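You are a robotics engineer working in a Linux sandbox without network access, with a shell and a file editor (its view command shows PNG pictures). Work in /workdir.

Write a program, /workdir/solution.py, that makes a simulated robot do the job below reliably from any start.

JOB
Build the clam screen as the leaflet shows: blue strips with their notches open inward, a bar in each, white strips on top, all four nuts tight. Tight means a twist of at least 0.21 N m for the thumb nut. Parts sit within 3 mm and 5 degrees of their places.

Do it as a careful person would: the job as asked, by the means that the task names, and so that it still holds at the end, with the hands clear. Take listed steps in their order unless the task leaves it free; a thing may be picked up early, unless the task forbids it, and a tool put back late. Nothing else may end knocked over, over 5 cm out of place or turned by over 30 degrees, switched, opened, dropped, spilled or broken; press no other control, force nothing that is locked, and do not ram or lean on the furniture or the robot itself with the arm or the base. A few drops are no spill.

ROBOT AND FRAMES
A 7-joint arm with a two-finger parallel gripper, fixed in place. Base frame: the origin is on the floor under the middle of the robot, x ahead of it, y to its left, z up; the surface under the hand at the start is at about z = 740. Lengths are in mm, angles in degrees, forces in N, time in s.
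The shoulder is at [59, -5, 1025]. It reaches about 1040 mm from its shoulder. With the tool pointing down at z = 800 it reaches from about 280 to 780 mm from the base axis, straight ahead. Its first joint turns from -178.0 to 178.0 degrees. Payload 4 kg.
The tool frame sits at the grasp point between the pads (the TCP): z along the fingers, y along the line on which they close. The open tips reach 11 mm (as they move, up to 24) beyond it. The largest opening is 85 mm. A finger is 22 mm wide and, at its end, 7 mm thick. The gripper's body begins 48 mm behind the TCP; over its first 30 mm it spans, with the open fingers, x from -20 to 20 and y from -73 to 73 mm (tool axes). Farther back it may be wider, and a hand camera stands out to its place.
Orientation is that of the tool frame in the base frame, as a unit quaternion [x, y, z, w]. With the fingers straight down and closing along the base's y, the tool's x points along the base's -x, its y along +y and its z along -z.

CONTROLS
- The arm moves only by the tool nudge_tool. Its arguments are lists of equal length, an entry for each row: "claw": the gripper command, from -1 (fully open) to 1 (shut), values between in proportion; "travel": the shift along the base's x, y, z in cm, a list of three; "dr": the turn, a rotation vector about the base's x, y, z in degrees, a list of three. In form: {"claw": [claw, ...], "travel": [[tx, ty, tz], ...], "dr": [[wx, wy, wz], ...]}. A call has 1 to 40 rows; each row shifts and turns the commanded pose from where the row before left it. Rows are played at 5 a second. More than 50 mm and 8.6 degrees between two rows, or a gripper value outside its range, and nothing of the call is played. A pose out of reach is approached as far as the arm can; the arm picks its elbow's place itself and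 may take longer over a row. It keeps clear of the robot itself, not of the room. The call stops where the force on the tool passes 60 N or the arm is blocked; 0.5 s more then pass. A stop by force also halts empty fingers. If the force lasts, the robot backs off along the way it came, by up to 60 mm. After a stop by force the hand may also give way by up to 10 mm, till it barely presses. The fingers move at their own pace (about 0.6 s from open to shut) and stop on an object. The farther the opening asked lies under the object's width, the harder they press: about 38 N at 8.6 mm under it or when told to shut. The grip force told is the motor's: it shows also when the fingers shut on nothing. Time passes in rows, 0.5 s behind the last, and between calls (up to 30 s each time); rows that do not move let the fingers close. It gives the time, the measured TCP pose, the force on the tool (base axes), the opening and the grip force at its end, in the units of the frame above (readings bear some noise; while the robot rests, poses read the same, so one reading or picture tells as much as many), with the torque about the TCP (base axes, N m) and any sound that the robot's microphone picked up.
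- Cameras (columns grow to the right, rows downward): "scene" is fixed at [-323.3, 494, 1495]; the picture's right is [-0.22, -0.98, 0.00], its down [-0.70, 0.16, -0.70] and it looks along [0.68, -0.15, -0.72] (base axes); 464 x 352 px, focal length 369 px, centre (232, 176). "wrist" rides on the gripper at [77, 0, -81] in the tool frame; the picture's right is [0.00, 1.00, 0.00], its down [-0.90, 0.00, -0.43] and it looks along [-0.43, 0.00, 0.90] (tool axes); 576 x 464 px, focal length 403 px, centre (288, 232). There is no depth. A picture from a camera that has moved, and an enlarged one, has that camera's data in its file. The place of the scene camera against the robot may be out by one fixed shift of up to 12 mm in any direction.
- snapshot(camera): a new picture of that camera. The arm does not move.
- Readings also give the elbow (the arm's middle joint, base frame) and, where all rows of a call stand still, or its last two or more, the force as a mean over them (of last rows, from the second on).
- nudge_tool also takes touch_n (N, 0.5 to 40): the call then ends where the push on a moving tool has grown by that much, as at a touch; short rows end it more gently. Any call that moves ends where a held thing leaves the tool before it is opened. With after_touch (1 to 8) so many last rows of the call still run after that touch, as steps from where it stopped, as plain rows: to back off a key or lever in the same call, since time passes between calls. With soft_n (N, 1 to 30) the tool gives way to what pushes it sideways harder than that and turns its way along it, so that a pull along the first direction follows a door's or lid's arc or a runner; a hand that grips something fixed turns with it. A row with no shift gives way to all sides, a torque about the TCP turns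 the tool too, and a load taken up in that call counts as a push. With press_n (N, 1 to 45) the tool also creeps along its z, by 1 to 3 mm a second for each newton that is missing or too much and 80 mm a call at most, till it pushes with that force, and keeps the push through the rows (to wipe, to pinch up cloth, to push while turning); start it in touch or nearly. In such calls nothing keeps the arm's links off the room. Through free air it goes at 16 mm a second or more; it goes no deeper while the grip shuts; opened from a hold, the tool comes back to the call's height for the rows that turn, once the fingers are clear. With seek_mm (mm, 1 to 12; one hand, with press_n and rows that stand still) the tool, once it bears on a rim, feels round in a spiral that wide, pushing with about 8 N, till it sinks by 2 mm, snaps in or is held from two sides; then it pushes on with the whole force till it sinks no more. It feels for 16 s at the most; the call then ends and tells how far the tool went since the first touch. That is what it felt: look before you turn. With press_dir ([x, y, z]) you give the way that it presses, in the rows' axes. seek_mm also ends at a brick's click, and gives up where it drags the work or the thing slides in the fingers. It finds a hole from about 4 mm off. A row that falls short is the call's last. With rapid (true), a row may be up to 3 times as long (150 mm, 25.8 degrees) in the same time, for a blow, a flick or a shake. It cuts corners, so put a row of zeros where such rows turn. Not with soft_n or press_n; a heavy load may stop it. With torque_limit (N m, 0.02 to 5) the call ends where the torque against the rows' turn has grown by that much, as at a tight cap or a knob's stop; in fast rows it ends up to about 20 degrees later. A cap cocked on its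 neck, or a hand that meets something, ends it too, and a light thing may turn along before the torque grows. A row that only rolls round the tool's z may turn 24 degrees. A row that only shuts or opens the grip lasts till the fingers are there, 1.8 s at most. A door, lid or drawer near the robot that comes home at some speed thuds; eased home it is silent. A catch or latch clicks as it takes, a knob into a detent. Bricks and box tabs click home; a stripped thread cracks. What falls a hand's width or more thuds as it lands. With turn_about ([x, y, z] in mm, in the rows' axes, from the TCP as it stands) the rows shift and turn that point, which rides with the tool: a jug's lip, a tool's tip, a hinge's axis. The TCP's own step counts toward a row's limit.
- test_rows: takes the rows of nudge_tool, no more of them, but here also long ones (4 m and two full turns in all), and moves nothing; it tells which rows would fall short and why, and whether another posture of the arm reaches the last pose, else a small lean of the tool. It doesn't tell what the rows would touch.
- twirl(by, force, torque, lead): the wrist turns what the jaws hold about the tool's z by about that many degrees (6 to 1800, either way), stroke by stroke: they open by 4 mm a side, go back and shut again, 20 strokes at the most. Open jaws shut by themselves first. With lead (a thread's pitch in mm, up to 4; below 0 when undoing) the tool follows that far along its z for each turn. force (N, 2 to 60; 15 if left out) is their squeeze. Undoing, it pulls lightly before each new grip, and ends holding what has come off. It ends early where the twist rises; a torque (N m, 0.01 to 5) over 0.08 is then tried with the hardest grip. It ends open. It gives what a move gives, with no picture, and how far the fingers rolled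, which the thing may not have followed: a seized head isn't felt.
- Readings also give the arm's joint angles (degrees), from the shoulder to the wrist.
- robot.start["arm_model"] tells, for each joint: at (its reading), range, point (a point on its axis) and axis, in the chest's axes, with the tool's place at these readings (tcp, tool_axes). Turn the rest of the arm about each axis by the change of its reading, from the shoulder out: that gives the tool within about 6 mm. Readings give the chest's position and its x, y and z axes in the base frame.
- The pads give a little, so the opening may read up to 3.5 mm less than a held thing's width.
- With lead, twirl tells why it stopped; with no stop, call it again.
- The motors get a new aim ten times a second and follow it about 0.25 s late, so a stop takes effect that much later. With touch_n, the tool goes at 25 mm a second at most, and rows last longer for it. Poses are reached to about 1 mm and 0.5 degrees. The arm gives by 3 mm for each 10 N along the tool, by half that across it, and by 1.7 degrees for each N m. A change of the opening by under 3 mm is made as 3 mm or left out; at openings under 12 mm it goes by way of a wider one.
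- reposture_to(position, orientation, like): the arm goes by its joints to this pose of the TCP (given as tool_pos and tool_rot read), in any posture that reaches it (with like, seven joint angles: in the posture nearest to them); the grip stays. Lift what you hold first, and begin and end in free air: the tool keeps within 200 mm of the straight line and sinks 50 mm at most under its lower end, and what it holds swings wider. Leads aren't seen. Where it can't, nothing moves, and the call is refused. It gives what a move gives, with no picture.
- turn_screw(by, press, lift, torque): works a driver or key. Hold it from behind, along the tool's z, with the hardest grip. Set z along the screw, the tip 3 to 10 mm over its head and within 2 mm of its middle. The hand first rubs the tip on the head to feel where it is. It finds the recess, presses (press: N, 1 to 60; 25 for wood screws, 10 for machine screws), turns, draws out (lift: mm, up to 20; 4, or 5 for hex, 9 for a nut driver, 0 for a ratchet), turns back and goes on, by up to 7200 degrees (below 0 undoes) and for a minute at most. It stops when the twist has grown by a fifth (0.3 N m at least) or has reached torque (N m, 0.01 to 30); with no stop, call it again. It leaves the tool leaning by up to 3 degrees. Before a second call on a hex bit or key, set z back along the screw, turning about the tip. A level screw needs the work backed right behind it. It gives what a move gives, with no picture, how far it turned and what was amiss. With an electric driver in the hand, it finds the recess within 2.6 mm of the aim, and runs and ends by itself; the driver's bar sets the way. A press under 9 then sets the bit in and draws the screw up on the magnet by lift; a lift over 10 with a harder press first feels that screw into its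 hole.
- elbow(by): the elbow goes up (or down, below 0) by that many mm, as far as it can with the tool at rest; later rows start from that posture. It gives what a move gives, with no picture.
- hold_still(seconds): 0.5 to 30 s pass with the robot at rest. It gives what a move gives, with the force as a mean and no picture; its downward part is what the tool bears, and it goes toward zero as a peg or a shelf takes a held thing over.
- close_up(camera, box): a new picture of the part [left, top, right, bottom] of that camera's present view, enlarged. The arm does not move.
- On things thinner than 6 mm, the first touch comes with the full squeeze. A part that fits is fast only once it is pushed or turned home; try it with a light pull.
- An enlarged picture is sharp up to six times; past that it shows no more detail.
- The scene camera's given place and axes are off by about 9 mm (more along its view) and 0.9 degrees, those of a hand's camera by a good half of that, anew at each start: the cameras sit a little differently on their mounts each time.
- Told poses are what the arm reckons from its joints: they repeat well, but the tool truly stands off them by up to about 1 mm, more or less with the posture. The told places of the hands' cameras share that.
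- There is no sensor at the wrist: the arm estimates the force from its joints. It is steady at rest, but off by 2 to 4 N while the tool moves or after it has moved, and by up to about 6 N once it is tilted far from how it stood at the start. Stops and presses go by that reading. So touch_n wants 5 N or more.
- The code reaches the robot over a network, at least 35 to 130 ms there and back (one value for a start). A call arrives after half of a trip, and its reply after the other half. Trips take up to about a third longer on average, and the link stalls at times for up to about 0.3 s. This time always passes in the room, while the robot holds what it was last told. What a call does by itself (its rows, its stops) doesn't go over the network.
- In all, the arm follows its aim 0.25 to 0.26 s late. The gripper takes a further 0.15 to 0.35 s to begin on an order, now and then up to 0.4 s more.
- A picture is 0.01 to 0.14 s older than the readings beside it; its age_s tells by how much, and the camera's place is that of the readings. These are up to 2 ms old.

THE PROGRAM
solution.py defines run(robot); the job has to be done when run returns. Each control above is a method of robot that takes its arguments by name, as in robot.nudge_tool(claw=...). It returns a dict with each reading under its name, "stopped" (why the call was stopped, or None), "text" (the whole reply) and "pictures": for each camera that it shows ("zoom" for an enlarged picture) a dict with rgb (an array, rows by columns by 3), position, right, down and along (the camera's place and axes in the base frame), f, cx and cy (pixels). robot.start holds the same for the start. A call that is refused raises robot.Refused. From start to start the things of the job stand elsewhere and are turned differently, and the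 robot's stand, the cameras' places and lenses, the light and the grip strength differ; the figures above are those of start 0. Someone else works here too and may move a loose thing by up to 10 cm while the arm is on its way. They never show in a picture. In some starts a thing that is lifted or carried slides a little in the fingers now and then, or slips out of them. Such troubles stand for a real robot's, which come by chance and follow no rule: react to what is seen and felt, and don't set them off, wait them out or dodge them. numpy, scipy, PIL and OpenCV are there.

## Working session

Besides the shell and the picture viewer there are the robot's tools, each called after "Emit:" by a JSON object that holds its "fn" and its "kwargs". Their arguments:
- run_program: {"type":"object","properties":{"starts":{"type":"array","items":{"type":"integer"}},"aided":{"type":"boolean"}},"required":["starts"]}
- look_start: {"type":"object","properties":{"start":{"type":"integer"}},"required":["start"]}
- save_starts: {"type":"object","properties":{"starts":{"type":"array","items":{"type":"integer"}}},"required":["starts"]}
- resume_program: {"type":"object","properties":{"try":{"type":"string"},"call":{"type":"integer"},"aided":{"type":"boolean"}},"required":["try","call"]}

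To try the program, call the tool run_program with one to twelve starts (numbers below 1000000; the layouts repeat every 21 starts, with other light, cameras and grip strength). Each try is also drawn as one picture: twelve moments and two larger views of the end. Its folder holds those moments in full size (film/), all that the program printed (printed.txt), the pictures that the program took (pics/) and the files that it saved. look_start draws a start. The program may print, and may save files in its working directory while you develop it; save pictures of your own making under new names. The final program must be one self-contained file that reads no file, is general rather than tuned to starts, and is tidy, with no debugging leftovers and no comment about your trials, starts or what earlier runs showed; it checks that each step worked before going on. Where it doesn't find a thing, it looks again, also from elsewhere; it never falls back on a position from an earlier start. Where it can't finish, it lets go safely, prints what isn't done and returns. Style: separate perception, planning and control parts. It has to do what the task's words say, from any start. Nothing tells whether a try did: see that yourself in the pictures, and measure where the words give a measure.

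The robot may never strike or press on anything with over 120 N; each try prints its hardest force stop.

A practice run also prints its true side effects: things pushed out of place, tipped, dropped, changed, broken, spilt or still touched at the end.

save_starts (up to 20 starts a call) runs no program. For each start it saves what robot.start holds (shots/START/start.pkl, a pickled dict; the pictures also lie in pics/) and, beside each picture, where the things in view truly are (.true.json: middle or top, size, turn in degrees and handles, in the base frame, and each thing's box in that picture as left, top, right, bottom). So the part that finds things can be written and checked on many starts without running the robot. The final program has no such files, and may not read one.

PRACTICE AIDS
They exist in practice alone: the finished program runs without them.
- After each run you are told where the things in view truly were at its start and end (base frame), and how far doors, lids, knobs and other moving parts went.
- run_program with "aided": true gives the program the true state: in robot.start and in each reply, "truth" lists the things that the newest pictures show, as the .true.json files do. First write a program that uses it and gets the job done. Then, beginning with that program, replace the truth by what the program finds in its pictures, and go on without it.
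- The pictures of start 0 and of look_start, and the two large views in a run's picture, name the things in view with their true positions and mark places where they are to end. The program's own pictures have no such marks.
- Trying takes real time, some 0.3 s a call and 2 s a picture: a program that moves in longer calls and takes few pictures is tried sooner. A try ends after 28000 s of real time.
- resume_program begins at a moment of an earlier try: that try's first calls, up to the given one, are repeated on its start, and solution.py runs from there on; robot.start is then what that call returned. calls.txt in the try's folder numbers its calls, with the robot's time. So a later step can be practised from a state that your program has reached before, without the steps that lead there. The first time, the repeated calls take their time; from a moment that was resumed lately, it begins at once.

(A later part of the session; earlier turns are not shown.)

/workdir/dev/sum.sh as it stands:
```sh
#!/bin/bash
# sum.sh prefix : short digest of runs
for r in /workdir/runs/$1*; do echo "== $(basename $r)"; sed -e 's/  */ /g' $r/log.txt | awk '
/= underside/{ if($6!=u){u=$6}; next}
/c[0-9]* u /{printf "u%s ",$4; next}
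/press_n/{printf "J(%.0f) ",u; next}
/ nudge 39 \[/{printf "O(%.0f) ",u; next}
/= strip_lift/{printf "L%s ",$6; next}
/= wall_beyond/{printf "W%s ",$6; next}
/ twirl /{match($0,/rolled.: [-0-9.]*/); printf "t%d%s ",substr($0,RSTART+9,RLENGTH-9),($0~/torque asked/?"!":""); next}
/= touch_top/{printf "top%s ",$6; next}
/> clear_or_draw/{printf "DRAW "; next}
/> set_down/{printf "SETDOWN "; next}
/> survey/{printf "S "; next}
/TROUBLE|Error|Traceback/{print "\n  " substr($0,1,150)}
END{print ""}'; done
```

```bash
cd /workdir; ls runs | tail -15; ls runs/052_start6010; cat runs/052_start6010/printed.txt | tail -30; tail -30 runs/052_start6010/log.txt; tail -8 runs/052_start6010/calls.txt
```

```text
051_start138
051_start139
051_start140
052_start6007
052_start6008
052_start6009
052_start6010
052_start6012
052_start6013
052_start6018
052_start6021
052_start6022
052_start6023
052_start6024
052_start6026
calls.txt
film
film.png
log.txt
pics
printed.txt
solution.py
   11.3 c6      . repos 0 {'position': [269.9057846190375, 519.2160709901807, 1289.97], 'like': [68.0, 12.73710111656132, 0.0, 56.55384552033623, 1.5204327758744352e-15, 76.70905336310246, 3.705718683857222e-15], 'orientation': [0.7922818950825746, 0.5351400539600807, 0.24317504315625837, -0.16364724182801837]} [270.2, 519.1, 1289.6] F [-1.6, 0.4, 1.0] w 85.1 q [66, 13, -2, 57, 1, 77, 0]   
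   13.8 c9      . nudge 9  [488.6, 360.0, 1290.4] F [-2.7, 0.7, -0.6] w 85.1 q [45, 13, 8, 56, -3, 77, 2]   
   16.4 c12     . nudge 9  [607.5, 115.8, 1290.4] F [-3.3, -0.5, -1.8] w 85.1 q [26, 13, 21, 57, -8, 77, 4]   
   18.9 c15     . nudge 9  [598.6, -153.8, 1290.6] F [-1.9, 0.0, -2.7] w 85.1 q [5, 13, 31, 57, -11, 77, 6]   
   21.4 c18     . nudge 9  [462.4, -389.0, 1290.4] F [-1.2, -2.3, -0.9] w 85.1 q [-16, 14, 43, 58, -16, 78, 9]   
   24.0 c19     . repos 0 {'position': [462.70120173275126, -389.00608121992695, 1290.1200000000001], 'like': [-44.00000000000001, 12.73710111656132, 0.0, 56.55384552033623, 3.706922854741865e-15, 76.70905336310246, 1.1653869278539562e-14], 'orientation': [0.8865175169203013, -0.3584862117599493, 0.27107239610059486, 0.10997310691139958]} [462.4, -388.9, 1290.2] F [-4.0, -3.0, -2.6] w 85.1 q [-44, 13, 1, 56, 0, 77, 0]   
   26.0 c22     . nudge 6  [408.5, -292.8, 1200.3] F [-1.9, -1.0, -0.9] w 85.1 q [-40, 15, 0, 62, 0, 96, 0]   
   28.5 c25     . nudge 9  [512.5, -47.3, 1200.2] F [0.2, -0.7, -1.7] w 85.1 q [-15, 15, -13, 61, 4, 96, -3]   
   31.0 c28     . nudge 9  [461.6, 214.0, 1199.8] F [0.8, -2.4, -1.2] w 85.1 q [10, 17, -28, 61, 9, 96, -7]   
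   33.5 c31     . nudge 9  [274.2, 402.2, 1200.2] F [1.2, 0.1, -2.1] w 85.1 q [37, 18, -39, 60, 14, 97, -10]   
   36.0 c32     . repos 0 {'position': [273.78669274730623, 401.87880832556823, 1200.06], 'like': [62.0, 14.644383887216728, 0.0, 61.66675567754303, 4.699502215290265e-16, 95.68886043524026, -3.631334388584207e-15], 'orientation': [0.8548370624528349, 0.5141976136598012, 0.0598608082116681, -0.035652410911746396]} [274.0, 402.4, 1199.8] F [-0.3, 0.4, 0.2] w 85.1 q [60, 15, -2, 61, 1, 96, 0]   
   39.0 c35     . nudge 9  [11.8, 451.8, 1199.7] F [0.5, 0.3, -2.4] w 85.1 q [78, 17, -28, 61, 9, 96, -7]   
   39.0 c36    > calibrate 
   39.0 c36     > spot_frame 
   50.4 c38      . nudge 14  [423.9, 387.8, 1139.8] F [-2.1, 0.1, 1.3] w 85.1 q [38, 20, -12, 67, 2, 78, 8]   
   53.0 c41     . nudge 9  [451.7, 274.4, 881.7] F [-0.1, 0.1, -0.6] w 85.1 q [32, 25, -4, 110, 4, 30, -3]   
   53.0 c42     = calibrate pic13 [449.48 438.74 740.   135.41   0.     0.  ]
   53.0 c42       mount [-2.65 -0.73 -2.41  0.1   0.13 -0.12]
   57.0 c44     . nudge 16  [472.6, 337.0, 855.1] F [-1.1, -3.2, -0.9] w 85.1 q [62, 45, 32, 82, -14, 60, -96]   
   57.0 c45     = calibrate pic14 [452.37 436.05 740.   135.24   0.     0.  ]
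   57.0 c45       mount [ 1.02 -1.92 -2.69  0.31  0.11 -0.33]
   58.5 c47     . nudge 4  [473.5, 336.0, 845.0] F [2.4, -0.7, 0.4] w 85.1 q [54, 43, 26, 85, -21, 57, -88]   
   58.5 c48     = calibrate pic15 [455.02 437.01 740.   134.16   0.     0.  ]
   58.5 c48       mount [-0.06 -0.4  -2.04  1.46  0.19  0.12]
   65.1 c50     . nudge 29  [516.4, 275.4, 844.3] F [-0.3, -0.2, -0.4] w 85.1 q [15, 45, -28, 84, 23, 56, 86]   
   65.1 c51     = calibrate pic16 [454.58 436.95 740.   134.18   0.     0.  ]
   65.1 c51       mount [ 0.76 -0.36 -1.99  1.41  0.07  0.08]
   66.8 c53     . nudge 5  [517.6, 275.1, 855.8] F [-0.4, -1.8, 0.1] w 85.1 q [8, 47, -32, 80, 15, 61, 96]   
   66.8 c54     = calibrate pic17 [454.62 436.93 740.   134.18   0.     0.  ]
   66.8 c54       mount [ 0.69 -0.42 -1.97  1.4   0.09  0.08]
47 58.5 s nudge_tool
48 58.6 s snapshot
49 58.7 s test_rows
50 65.1 s nudge_tool
51 65.2 s snapshot
52 65.3 s test_rows
53 66.8 s nudge_tool
54 66.9 s snapshot
```

```bash
cd /workdir; bash dev/sum.sh 052; wc -l src/*.py; cat mk.sh
```

```text
== 052_start6007
S O(50) O(40) u19.7 L0.91 O(49) u20.2 L0.17 u25.2 W3.75 u25.4 W3.50 u24.6 W4.00 u25.1 W3.75 u24.8 W3.50 u24.6 W3.75 u25.9 W3.00 u27.1 W3.75 O(48) O(40) u35.2 L0.44 O(50) u35.9 L0.79 u51.3 t940 t710 t515! u51.1 t900 t900 t372! u51.3 t940 t900 t322! J(60) u51.3 t880 t890 t412! 
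== 052_start6008
S O(50) u19.7 L0.73 O(49) u19.7 L0.67 u24.9 W4.00 u24.5 W4.25 
   260.1 c162 !! TROUBLE line_up pic39 the part slipped out of the fingers
u25.3 W4.25 u25.2 W4.25 u25.2 W4.00 u25.9 W4.25 u25.0 W4.00 u25.8 W4.00 W4.25 W4.25 W4.00 W4.25 W4.00 W4.25 W4.00 W4.25 
   498.9 c323 !! TROUBLE part pic77 no white strip where it should be
O(50) u35.6 L1.28 S O(49) O(40) u35.6 L1.53 u51.1 t881 t770 t502! u51.0 t910 t900 t320! u51.5 t940 t910 t311! J(56) u50.4 t910 t720 t552! 
== 052_start6009
S O(50) u19.6 L0.49 O(50) u19.2 L1.20 u25.6 W3.75 u25.2 W4.00 u25.4 W3.50 u24.7 W3.50 u25.0 W4.00 u25.1 W4.00 u24.6 W3.50 u25.7 W4.00 O(50) O(39) u34.6 L1.47 O(50) O(35) u35.7 L1.11 u51.2 t920 t900 t335! u51.4 t920 t720 t552! u51.1 t950 t720 t515! u51.4 t910 t900 t372! 
== 052_start6010
S 
== 052_start6012
S DRAW SETDOWN DRAW SETDOWN DRAW SETDOWN DRAW SETDOWN DRAW O(50) O(35) u19.6 L0.47 O(50) O(39) u19.0 L0.18 u25.6 W4.00 
   381.9 c203 !! TROUBLE line_up pic47 the part slipped out of the fingers
SETDOWN u25.0 W4.00 u25.5 W4.25 u26.4 W4.00 
   537.5 c302 !! TROUBLE pick pic69 the part slipped out of the fingers
u25.7 W4.00 u24.8 W3.25 
   635.2 c367 !! TROUBLE line_up pic83 the part slipped out of the fingers
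u25.4 W3.75 u25.7 W3.50 O(48) u34.3 L1.29 O(50) O(40) u34.6 L1.13 u51.9 t910 t900 t335! u51.3 t870 t900 t412! u50.4 t910 t720 t552! u51.7 t880 t720 t592! 
== 052_start6013
S O(49) u19.6 L1.08 O(49) O(39) u19.0 L1.86 u25.6 W3.75 u25.4 W3.75 u24.7 W3.50 u25.4 W4.25 u25.1 W3.75 u25.1 W3.75 u25.3 W3.50 J(27) u27.5 W3.00 O(49) u35.2 L1.70 O(49) u34.3 L1.23 u51.1 t930 t900 t325! u51.2 t930 t720 t547! u51.8 t950 t900 t335! u51.1 t910 t730 t515! 
== 052_start6018
S O(49) u20.3 L1.39 O(49) u20.2 L0.79 u25.2 W2.75 u25.4 W3.75 u24.7 W4.25 u25.3 W4.25 u25.1 W3.75 u24.6 W4.25 u25.0 W4.25 u26.0 W3.75 O(61) O(49) O(40) u35.2 L2.47 top1.00 top0.90 
   548.5 c317 !! TROUBLE part pic71 no white strip where it should be
O(61) O(47) O(40) u35.7 L1.09 u51.0 t940 t900 t335! J(57) u51.1 t900 t900 t421! u51.6 t940 t900 t335! J(59) u51.0 t910 t900 t361! 
== 052_start6021
S O(49) u19.4 L0.96 O(50) u19.7 L0.31 u25.2 W4.25 u24.8 W4.25 u24.6 W4.00 u25.7 W4.00 
   315.2 c191 !! TROUBLE pick pic47 the part slipped out of the fingers
u24.9 W4.00 J(28) u27.5 W2.75 u25.2 W3.75 J(28) u27.3 W3.00 O(48) u36.2 L1.92 O(49) O(35) u34.0 L1.52 u51.6 t940 t900 t336! u50.8 t920 t890 t361! u51.5 t920 t900 t321! u51.1 t890 t900 t373! 
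== 052_start6022
S O(50) O(34) u19.9 L1.11 O(49) O(36) u19.6 L1.00 u24.7 W3.75 u25.2 W4.00 u25.7 W4.25 u25.6 W4.00 u25.4 W4.25 u24.9 W3.75 u26.5 W3.50 J(27) u26.8 W3.25 O(61) O(49) O(48) O(38) u36.1 L1.43 O(50) u35.3 L1.92 u52.1 t920 t730 t515! 
   770.7 c345 !! TROUBLE look_for pic82 the arm was stopped: stopped in row 7: the arm was blocked (arm near the robot's body); the commanded pose is no
u51.6 t910 t900 t335! u51.0 t940 t720 t514! u51.3 t920 t890 t337! 
== 052_start6023
S DRAW O(49) O(39) u19.2 L2.32 top0.70 top0.90 O(50) O(34) u20.3 L1.21 u24.9 W4.00 u25.1 W3.75 u25.4 W3.50 u25.4 W3.50 u24.9 W4.25 u26.0 W4.00 u25.6 W4.00 u25.7 W4.00 O(48) O(35) u34.5 L0.34 
   579.0 c320 !! TROUBLE part pic74 no white strip where it should be
O(49) u34.8 L0.28 u51.3 t930 t900 t342! u51.6 t890 t900 t372! u51.2 t930 t900 t342! u51.2 t870 t720 t599! 
== 052_start6024
S O(50) O(35) u20.0 L0.86 O(49) u19.1 L1.91 
   205.1 c121 !! TROUBLE line_up pic32 the part slipped out of the fingers
u25.5 W4.00 u25.9 W4.50 u25.4 W3.75 u24.8 W4.25 u26.3 W3.75 u26.3 W4.25 u26.6 W3.75 J(27) u27.1 W3.75 O(49) u35.2 L1.45 O(49) u35.3 L1.11 u51.8 t930 t900 t362! J(57) u50.0 t930 t710 t516! u51.0 t950 t900 t335! J(60) u53.0 t910 t900 t372! 
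== 052_start6026
S O(49) u19.1 L1.27 O(48) u19.6 L1.01 u25.0 W4.00 u25.2 W3.75 u25.3 W3.50 u25.3 W4.25 u25.6 W3.75 u25.3 W4.25 u25.2 W4.25 u25.3 W4.00 O(50) u34.7 L1.48 O(50) O(35) u35.4 L2.02 top0.40 top0.50 u51.3 t930 t720 t553! u50.5 t890 t900 t372! u50.7 t920 t900 t336! u50.8 t900 t720 t552! 
   249 src/00_head.py
   322 src/10_view.py
   482 src/20_gauge.py
   503 src/30_plan.py
   125 src/40_arm.py
   581 src/50_build.py
  2262 total
#!/bin/bash
# mk.sh [final | extra files...]
cd /workdir
if [ "$1" = final ]; then cat src/*.py > solution.py; else cat src/*.py dev/tail.py "$@" > solution.py; fi
python3 -m py_compile solution.py && wc -l solution.py
```

```bash
cd /workdir; cat src/00_head.py
```

```text
"""Builds the clam screen: blue strips, eight bars, white strips, four thumb nuts.

The parts are dimensions, geometry, perception (Chart, Gauge, Eye), planning
(Planner), control (Arm) and the job itself (Builder). Lengths are in mm and
angles in degrees. A part's own x runs along it, its z points up, and its
origin is the middle of its underside.
"""
import contextlib
import copy
import itertools
from dataclasses import dataclass
from functools import cached_property

import cv2
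import numpy as np
from scipy.optimize import minimize
from scipy.spatial import ConvexHull
from scipy.spatial.transform import Rotation

# ---------------------------------------------------------------- dimensions

TABLE = 740.0

FRAME_HALF = (166.0, 100.0)
RAIL_INNER, RAIL_TOP = 70.0, 20.0
PLATE_INNER, PLATE_TOP = 162.0, 34.0
STUD_X, STUD_Y = 143.0, 85.0
STUD_SHOULDER, STUD_TOP = 41.0, 57.5

SIZE = {
    "blue": (316.0, 22.0, 15.2),
    "white": (316.0, 22.0, 10.0),
    "bar": (183.0, 10.0, 10.0),
    "nut": (28.0, 28.0, 17.0),
}
COUNT = {"blue": 2, "bar": 8, "white": 2, "nut": 4}
SEAT = {"blue": 20.0, "bar": 25.0, "white": 35.2, "nut": 45.2}
STRIP_HOLE, NUT_HOLE = 3.65, 3.2
TOOTH_TOP, TEETH_END = 13.0, 122.0
NOTCHES = (np.arange(8) - 3.5) * 31.0
RACK_LIFT, RACK_RAIL = 5.0, 56.0
NUT_ENTRY, THREAD = 6.0, 1.0
HUB, WHEEL = (8.3, 0.0, 5.0), (12.8, 5.0, 16.5)  # the nut's two discs: radius, underside, top
LEAFLET_HALF, LEAFLET_DEPTH, LEAFLET_TOP = 215.0, 157.0, 267.0

FULL_OPENING = 85.0
UP = np.array([0.0, 0.0, 1.0])


class Trouble(Exception):
    """A step did not work out; looking again and retrying may mend it."""


class Slip(Trouble):
    """The held part has left the fingers."""


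class Shortfall(Trouble):
    """The arm didn't get to the pose that it was sent to."""


class DeadEnd(Exception):
    """There is no point in trying again."""


# ------------------------------------------------------------------ geometry

def wrap(angle, period=360.0):
    return (angle + period / 2) % period - period / 2


def unit(heading):
    a = np.radians(heading)
    return np.stack([np.cos(a), np.sin(a), np.zeros_like(a)], -1)


def bearing(vector):
    return float(np.degrees(np.arctan2(vector[1], vector[0])))


def span(a, b):
    """Level distance between two points."""
    return float(np.hypot(a[0] - b[0], a[1] - b[1]))


def euler(axes, *angles):
    return Rotation.from_euler(axes, angles if len(angles) > 1 else angles[0],
                               degrees=True).as_matrix()


def lattice(xs, ys, zs):
    """All points with these coordinates, as rows."""
    axes = np.meshgrid(xs, ys, zs, indexing="ij")
    return np.stack(axes, -1).reshape(-1, 3).astype(float)


def plan_grid(xs, ys, z):
    """Points on a level, as an array of one row for each x."""
    return lattice(xs, ys, z).reshape(len(xs), len(ys), 3)


def nut_outline():
    """Points on the edges of the nut's hub and wheel."""
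    spokes = unit(np.arange(0.0, 360.0, 15.0))
    return np.vstack([radius * spokes + z * UP for radius, *heights in (HUB, WHEEL) for z in heights])


class Pose:
    """A rigid placement; calling it maps its own points to the outer frame."""

    def __init__(self, p=(0, 0, 0), R=np.eye(3)):
        self.p = np.array(p, float)
        self.R = np.array(R, float)

    @staticmethod
    def level(x=0.0, y=0.0, z=0.0, heading=0.0):
        return Pose((x, y, z), euler("z", heading))

    @staticmethod
    def step(six):
        """From a shift and a rotation vector."""
        return Pose(six[:3], Rotation.from_rotvec(six[3:], degrees=True).as_matrix())

    def __call__(self, points):
        return np.asarray(points, float) @ self.R.T + self.p

    def __matmul__(self, other):
        return Pose(self(other.p), self.R @ other.R)

    @property
    def inverse(self):
        return Pose(-self.p @ self.R, self.R.T)

    @property
    def heading(self):
        return bearing(self.R[:, 0])

    @property
    def tilt(self):
        return float(np.degrees(np.arccos(np.clip(self.R[2, 2], -1, 1))))

    def moved(self, shift):
        return Pose(self.p + shift, self.R)

    def at_height(self, z):
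        return Pose((self.p[0], self.p[1], z), self.R)

    def turn_to(self, other):
        return Rotation.from_matrix(other.R @ self.R.T).as_rotvec(degrees=True)

    def toward(self, other, share):
        turn = Rotation.from_rotvec(share * self.turn_to(other), degrees=True)
        return Pose(self.p + share * (other.p - self.p), turn.as_matrix() @ self.R)


@dataclass
class Box:
    pose: Pose
    low: tuple
    high: tuple

    def distances(self, points):
        """How far each point lies outside it; negative within."""
        local = self.pose.inverse(points)
        gap = np.maximum(self.low - local, local - self.high)
        return np.linalg.norm(np.maximum(gap, 0), axis=-1) + np.minimum(gap.max(-1), 0)

    def distance(self, points):
        return float(self.distances(points).min())

    def outline(self, margin=0.0, count=9):
        """Points along its four edges in x, with a margin on all sides but the lower."""
        (x0, y0, z0), (x1, y1, z1) = np.subtract(self.low, (margin, margin, 0)), np.add(self.high, margin)
        return self.pose(lattice(np.linspace(x0, x1, count), (y0, y1), (z0, z1)))


def frame_area(frame, margin=0.0):
    x, y = np.add(FRAME_HALF, margin)
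    return Box(frame, (-x, -y, -50), (x, y, 50))


def end_plates(frame):
    return [Box(frame @ Pose.level(heading=heading), (PLATE_INNER, -FRAME_HALF[1], 0), (*FRAME_HALF, PLATE_TOP))
            for heading in (0, 180)]


def bare_steel(frame):
    """The parts of the frame that the strips leave in sight."""
    return end_plates(frame) + [
        Box(frame @ Pose.level(heading=heading), (-FRAME_HALF[0], y, 0), (FRAME_HALF[0], y + 3, RAIL_TOP))
        for heading in (0, 180) for y in (RAIL_INNER, FRAME_HALF[1] - 3)]


@dataclass(eq=False)
class Part:
    """A loose, held or fitted part; wall is the closed side of a blue strip in its own y."""
    kind: str
    pose: Pose
    wall: int = 0
    score: float = 1.0

    def at(self, pose):
        return Part(self.kind, pose, self.wall, self.score)

    def within(self, outer):
        return self.at(outer @ self.pose)

    def turned(self, angle):
        """The same part, described with its x pointing another way."""
        wall = self.wall if angle == 0 else -self.wall
        return Part(self.kind, self.pose @ Pose.level(heading=angle), wall, self.score)

    def on_table(self):
        """The same part, lying level on the table below."""
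        return self.at(Pose.level(*self.pose.p[:2], TABLE, self.pose.heading))

    @property
    def overturned(self):
        """Whether it is a blue strip that, looked at closely, doesn't show its notches from above."""
        return self.kind == "blue" and not self.wall

    @property
    def box(self):
        length, width, height = SIZE[self.kind]
        return Box(self.pose, (-length / 2, -width / 2, 0), (length / 2, width / 2, height))

    @property
    def axis(self):
        """The two ends of the line through its middle."""
        length, _, height = SIZE[self.kind]
        return self.pose(lattice((-length / 2, length / 2), 0, height / 2))

    def outline(self, margin=0.0, count=9):
        return self.box.outline(margin, count)


FINGERS_DOWN = np.diag([1.0, -1.0, -1.0])


def hand_pose(p, heading, pitch=0.0, roll=0.0):
    """The tool pointing down, camera toward heading; pitch swings the fingers that way."""
    return Pose(p, euler("ZXY", heading, roll, -pitch) @ FINGERS_DOWN)


def hand_angles(pose):
    heading, roll, pitch = Rotation.from_matrix(pose.R @ FINGERS_DOWN).as_euler("ZXY", degrees=True)
    return heading, -pitch, roll
```

```bash
cd /workdir; cat src/10_view.py
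```

```text
# ---------------------------------------------------------------- perception

def fingertip(opening):
    """How far the fingers reach beyond the TCP."""
    return float(np.interp(opening, (0, 30, 55, FULL_OPENING), (23, 22, 18, 10)))


def ramp(value, low, high):
    return np.clip((value - low) / (high - low), 0, 1)


def told_pose(picture):
    axes = np.c_[picture["right"], picture["down"], picture["along"]]
    return Pose(picture["position"], Rotation.from_matrix(axes).as_matrix())


class View:
    """A wrist picture, the hand's pose when it was taken, and what hides the table in it."""

    def __init__(self, picture, eye, reading, opening):
        self.rgb = picture["rgb"].astype(np.float32)
        self.focal = picture["f"]
        self.middle = np.array([picture["cx"], picture["cy"]]) - 0.5
        self.eye, self.told, self.reading, self.opening = eye, told_pose(picture), reading, opening
        self.clear = np.zeros(self.rgb.shape[:2], np.uint8)
        self.clear[3:-3, 3:-3] = 1
        self.hide_fingers()

    @property
    def tool(self):
        return self.told.moved(-self.eye.offset) @ self.eye.nominal.inverse

    @property
    def camera(self):
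        return self.tool @ self.eye.mount

    def project(self, points, camera=None):
        local = (camera or self.camera).inverse(points)
        return self.middle + self.focal * local[..., :2] / np.maximum(local[..., 2:], 5.0)

    def cast(self, pixels, z):
        """Where the rays of these pixels meet the level z, at most 1.2 m from the camera."""
        flat = (np.asarray(pixels, float) - self.middle) / self.focal
        camera = self.camera
        rays = np.concatenate([flat, np.ones_like(flat[..., :1])], -1) @ camera.R.T
        return camera.p + rays * np.minimum((camera.p[2] - z) / np.maximum(-rays[..., 2:], 1e-3), 1200)

    def behind(self, points):
        """The spots on the table's level against which these points are seen."""
        camera = self.camera.p
        return camera + (points - camera) * (camera[2] - TABLE) / (camera[2] - points[..., 2:])

    def without(self, things):
        """The same view with these parts or boxes blanked out."""
        view = copy.copy(self)
        view.clear = self.clear.copy()
        for thing in things:
            outline = thing.outline(1.0)
            for k in range(0, len(outline) - 4, 4):
                view._hide(outline[k:k + 8])
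        return view

    def shows(self, points):
        return bool(self.read(self.clear, self.project(points))[1].all())

    def _hide(self, points):
        if self.camera.inverse(points)[:, 2].min() > 10:
            hull = cv2.convexHull(self.project(points).round().astype(np.int32))
            cv2.fillConvexPoly(self.clear, hull, 0)

    def hide_fingers(self):
        """Blanks out the fingers, going by what is known so far of the camera's mount."""
        slack, tip, inner = 2.0, fingertip(self.opening), self.opening / 2
        for side in (-1, 1):
            joints = ((11, inner + 8, tip), (11, inner + 22, tip - 22), (20, inner + 45, tip - 62))
            self._hide(self.tool(np.vstack([
                lattice((-x - slack, x + slack), (side * (inner - slack), side * (y + slack)), z + slack)
                for x, y, z in joints])))

    def read(self, image, pixels):
        """Values of an image at pixels, and whether these show the scene."""
        pixels = np.asarray(pixels, np.float32)
        grid = pixels if pixels.ndim == 3 else pixels.reshape(1, -1, 2)
        values = cv2.remap(image, grid, None, cv2.INTER_LINEAR, borderMode=cv2.BORDER_REPLICATE)
        seen = cv2.remap(self.clear, grid, None, cv2.INTER_NEAREST) > 0
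        shape = pixels.shape[:-1]
        return values.reshape(shape + image.shape[2:]), seen.reshape(shape)

    @cached_property
    def table_colour(self):
        pixels = self.rgb[::4, ::4].reshape(-1, 3)
        green = pixels[:, 1] > np.maximum(1.15 * pixels[:, 0], pixels[:, 2] + 4) + 4
        if green.mean() > 0.03:
            self.eye.table_colour = np.percentile(pixels[green], 60, axis=0)
        return self.eye.table_colour

    @cached_property
    def tones(self):
        """Contrast images, about 1 on the named colour and 0 on its usual background.

        In bright light colours are cut off at 255, which makes them paler; the hues allow for that.
        """
        smooth, table = cv2.GaussianBlur(self.rgb, (0, 0), 0.7), self.table_colour
        red, green, blue = cv2.split(smooth)
        light = (red + green + blue + 30) / (table.sum() + 30)
        greenness, blueness = smooth @ GREENNESS, (blue - (red + green) / 2) / (0.8 * table[1])
        palest = max(np.minimum(1.15 * table, 255) @ GREENNESS, 15)
        green_hue = np.maximum(greenness / (table @ GREENNESS) / light, greenness / palest * ramp(green, 240, 252))
        blue_hue = np.maximum(blueness / np.minimum(light, 1.1),
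                              (green - red) / 80 * ramp(blue, 235, 250) * ramp(green, 254, 246))
        brass_hue = np.maximum(ramp((red - blue) / (red + green + blue + 30), 0.13, 0.24) * (red > green),
                               ramp(red - blue, 55, 85) * ramp(red, 230, 240))
        return {
            "steel": -greenness / (table @ GREENNESS),
            "blue": blueness,
            "white": (red - table[0]) / min(0.8 * table[1], 255 - table[0]),
            "grey": ramp(green_hue, 0.8, 0.15) * ramp(blue_hue, 0.65, 0.3),
            "brass": brass_hue,
            "green hue": green_hue,
            "blue hue": blue_hue,
            "light": light,
        }

    @cached_property
    def classes(self):
        """How far each pixel belongs to each of CLASSES."""
        tones = self.tones
        light, grey = tones["light"], tones["grey"] * (1 - tones["brass"])
        white = min(1.35, 760 / (self.table_colour.sum() + 30))
        return cv2.merge([ramp(tones["green hue"], 0.15, 0.8), ramp(tones["blue hue"], 0.3, 0.55), grey,
                          grey * ramp(light, white - 0.3, white), grey * ramp(light, 0.95, 0.7), tones["brass"]])


GREENNESS = np.array([-0.5, 1.0, -0.5], np.float32)
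CLASSES = ("green", "blue", "grey", "white", "dark", "brass")
LAYERS = CLASSES + ("off table",)


@dataclass
class Template:
    """How a thing looks from above: patches (colour mix, x0, x1, y0, y1) on a level; the first mix is its own."""
    level: float
    period: float
    cell: float
    patches: list
    enough: float = 0.7  # the least score that counts
    inset: float = 12.0  # how far inside the table's edge its middle has to be

    @cached_property
    def mixes(self):
        return [patch[0] for patch in self.patches]

    @cached_property
    def samples(self):
        """Points spread over the patches, and the patch that each belongs to."""
        grids = [lattice(np.linspace(x0, x1, int(min((x1 - x0) / 1.5, 16)) + 2),
                         np.linspace(y0, y1, int(min((y1 - y0) / 1.5, 16)) + 2), self.level)
                 for _, x0, x1, y0, y1 in self.patches]
        return np.vstack(grids), np.repeat(np.arange(len(grids)), [len(grid) for grid in grids])


def mirrored(mix, *boxes):
    """Patches and their mirror images in both axes."""
    images = {(*sorted((sx * x0, sx * x1)), *sorted((sy * y0, sy * y1)))
              for x0, x1, y0, y1 in boxes for sx in (-1, 1) for sy in (-1, 1)}
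    return [(mix, *box) for box in sorted(images)]


def ground(*others):
    """The table, what lies beyond its edge, or less surely these other colours."""
    return {"green": 1.0, "off table": 0.85, **dict.fromkeys(others, 0.6)}


def strip_template(kind, level, *others):
    return Template(level, 180, 3, mirrored({kind: 1.0}, (0, 135, -9, 9), (135, 156, -9, 9))
                    + mirrored(ground(*others), (0, 150, 14, 21), (161, 171, -9, 9)))


GREY, SOLID, DARK = {"grey": 1.0}, {"grey": 1.0, "blue": 1.0}, {"dark": 1.0}
TEMPLATES = {
    "blue": strip_template("blue", 10, "grey"),
    "white": strip_template("white", 8, "blue", "dark"),
    "bar": Template(12, 180, 2, mirrored(GREY, (0, 45, -3, 3), (72, 90, -3, 3))
                    + mirrored(ground("blue"), (70, 92, 5, 13), (93, 103, -4, 4))),
    "nut": Template(12, 0, 2, mirrored(DARK, (0, 10, 0, 10))
                    + mirrored(ground("blue", "white"), (16, 23, -6, 6), (-6, 6, 16, 23), (11, 18, 11, 18)), inset=-4),
    "frame": Template(20, 180, 4, mirrored(SOLID, (0, 120, 73, 97), (120, 140, 73, 97), (140, 160, 73, 97))
                      + mirrored(ground(), (0, 144, 48, 64), (120, 144, -48, 48))
                      + mirrored(ground("white"), (0, 150, 104, 116))
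                      + mirrored(ground("white", "blue"), (172, 184, -96, 96)), inset=75),
    "leaflet": Template(0, 360, 6, [({"white": 1.0}, 2, 14, y, y + 105) for y in range(-210, 210, 105)]
                        + [(GREY, 14, 80, -200, 200), (ground("dark"), -12, -2, -200, 200),
                           (ground(), -6, 8, 220, 240), (ground(), -6, 8, -240, -220)]),
}


def fallen_strip(kind, others, half_width):
    """A strip that may lie on anything, and at any height: its colour, with others all round."""
    length, _, height = SIZE[kind]
    end, across = length / 2, (-half_width, half_width)
    return Template(height / 2, 180, 2, mirrored({kind: 1.0}, (0, end / 2, *across), (end / 2, end - 7, *across))
                    + mirrored(others, (0, end - 7, half_width, half_width + 6), (end + 7, end + 17, *across)), 0.56)


ANYTHING = dict.fromkeys(("green", "blue", "grey", "off table"), 1.0)
FALLEN = {
    "blue": fallen_strip("blue", {**ANYTHING, "blue": 0.0}, 12),
    "white": fallen_strip("white", {**ANYTHING, "white": -1.0}, 11.5),
    "bar": Template(5, 180, 2, mirrored({**GREY, "dark": -1.0}, (0, 63, -3.8, 3.8), (63, 87.5, -3.8, 3.8))
                    + mirrored({**ANYTHING, "grey": 0.0, "dark": 1.0}, (0, 87.5, 4.3, 10.3))
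                    + mirrored({**ANYTHING, "grey": 0.0, "dark": 0.5}, (95.5, 105.5, -3.8, 3.8)), 0.56),
    "nut": Template(8.5, 0, 2, mirrored({**DARK, "brass": 1.0}, (0, 10, 0, 10))
                    + mirrored({**ANYTHING, "dark": -1.0}, (15, 21, -6, 6), (-6, 6, 15, 21), (11, 17, 11, 17)),
                    0.6, inset=-4),
}


def likeness(fits):
    """One score from the fits of all patches; the worst of them counts extra."""
    return 0.6 * np.mean(fits, 0) + 0.4 * np.min(fits, 0)


def same_place(kind, a, b):
    x, y, _ = np.abs(b.inverse(a.p))
    return (x < SIZE[kind][0] / 2 + 8 and y < SIZE[kind][1] / 2 + 10) if kind in SIZE else x + y < 200


class Chart:
    """Finds things in a view by laying templates over it, seen from above.

    Given inset (how far inside the table's edge places lie), it looks for things on the table only, and
    what lies beyond the edge counts as background whatever its colour.
    """

    UNSEEN = 0.45

    def __init__(self, view, inset=None, templates=TEMPLATES):
        self.view, self.inset, self.templates = view, inset, templates

    def colours(self, points):
        """The colour classes at these places, and whether they are in sight."""
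        return self.view.read(self.view.classes, self.view.project(points))

    def _fits(self, points, mixes):
        classes, seen = self.colours(points)
        weights = np.array([[mix.get(name, 0.0) for name in LAYERS] for mix in mixes], np.float32)
        fits = classes @ weights[:, :-1].T
        if self.inset and weights[:, -1].any():
            fits = np.maximum(fits, (self.inset(self.view.behind(points)) < 0)[..., None] * weights[:, -1])
        return np.where(seen[..., None], np.clip(fits, 0, 1), np.float32(self.UNSEEN))

    def find(self, kind, near=None, within=150.0, lift=0.0):
        """(score, pose) of each thing of this kind, best first; lift is its height off the table."""
        template = self.templates[kind]
        z = TABLE + template.level + lift
        if near is None:
            rows, columns = self.view.clear.shape
            outline = self.view.cast(lattice((0, columns), (0, rows), 0)[:, :2], z)
            near = outline.mean(0)
            within = min(600.0, max(span(corner, near) for corner in outline) * 0.8)
        found = []
        for pose in self._peaks(template, near, within, z):
            if all(not same_place(kind, pose, other) for _, other in found):
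                score, pose = self.polish(kind, pose.at_height(TABLE + lift))
                if score > template.enough and all(not same_place(kind, pose, other) for _, other in found):
                    found.append((score, pose))
        return sorted(found, key=lambda item: -item[0])

    def share(self, name, points):
        """How much of these places has the named colour."""
        classes, seen = self.colours(points)
        return float(classes[seen, CLASSES.index(name)].mean()) if seen.any() else 0.0

    def _peaks(self, template, middle, within, z):
        mixes = template.mixes
        distinct = [mix for k, mix in enumerate(mixes) if mix not in mixes[:k]]
        boxes = np.rint(np.array([patch[1:] for patch in template.patches]) / template.cell).astype(int)
        rim, half = np.abs(boxes).max() + 1, int(within / template.cell)
        steps = np.arange(-half - rim, half + rim + 1) * template.cell
        size, count = len(steps), 2 * half + 1
        chart = self._fits(plan_grid(middle[0] + steps, middle[1] + steps, z), distinct)
        layers = [np.ascontiguousarray(chart[..., k]) for k in range(len(distinct))]
        peaks = []
        for heading in np.arange(0, max(template.period, 1), 3.0):
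            turn = cv2.getRotationMatrix2D(((size - 1) / 2,) * 2, -heading, 1.0)
            sums = [cv2.integral(cv2.warpAffine(layer, turn, (size, size)), sdepth=cv2.CV_32F) for layer in layers]
            fits = []
            for mix, (x0, x1, y0, y1) in zip(mixes, boxes + rim):
                s = sums[distinct.index(mix)]
                strips = s[x1:x1 + count] - s[x0:x0 + count]
                fits.append((strips[:, y1:y1 + count] - strips[:, y0:y0 + count]) / np.float32((x1 - x0) * (y1 - y0)))
            score = likeness(fits)
            best = (score > template.enough - 0.08) & (score >= cv2.dilate(score, np.ones((9, 9), np.uint8)))
            axes = Pose.level(middle[0], middle[1], z, heading)
            places = axes((np.argwhere(best) - half - 0.5) * template.cell @ np.eye(2, 3))
            keep = self.inset(self.view.behind(places)) > template.inset if self.inset else slice(None)
            peaks += [(value, Pose(place, axes.R)) for value, place in zip(score[best][keep], places[keep])]
        return [pose for _, pose in sorted(peaks, key=lambda peak: -peak[0])[:80]]

    def patch_fits(self, kind, pose):
        """How well each patch of the template fits at this pose."""
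        template = self.templates[kind]
        points, owner = template.samples
        values = self._fits(pose(points), template.mixes)[np.arange(len(owner)), owner]
        return np.bincount(owner, values) / np.bincount(owner)

    def polish(self, kind, pose):
        """The best fit of the template close to this pose, and its score; 0 if the thing itself is mostly hidden."""
        template = self.templates[kind]
        moves = [(1, 0, 0), (0, 1, 0), (0, 0, 0.5)][:3 if template.period else 2]
        best = self.patch_fits(kind, pose).mean()
        for scale in (2.0, 2.0, 1.0, 1.0, 0.5, 0.25):
            for (x, y, turn), way in itertools.product(moves, (scale, -scale)):
                trial = pose @ Pose.level(x * way, y * way, 0, turn * way)
                value = self.patch_fits(kind, trial).mean()
                if value > best:
                    best, pose = value, trial
        points, owner = template.samples
        in_sight = self.colours(pose(points[[template.mixes[k] == template.mixes[0] for k in owner]]))[1].mean()
        return float(likeness(self.patch_fits(kind, pose)) * (in_sight > 0.35)), pose
```

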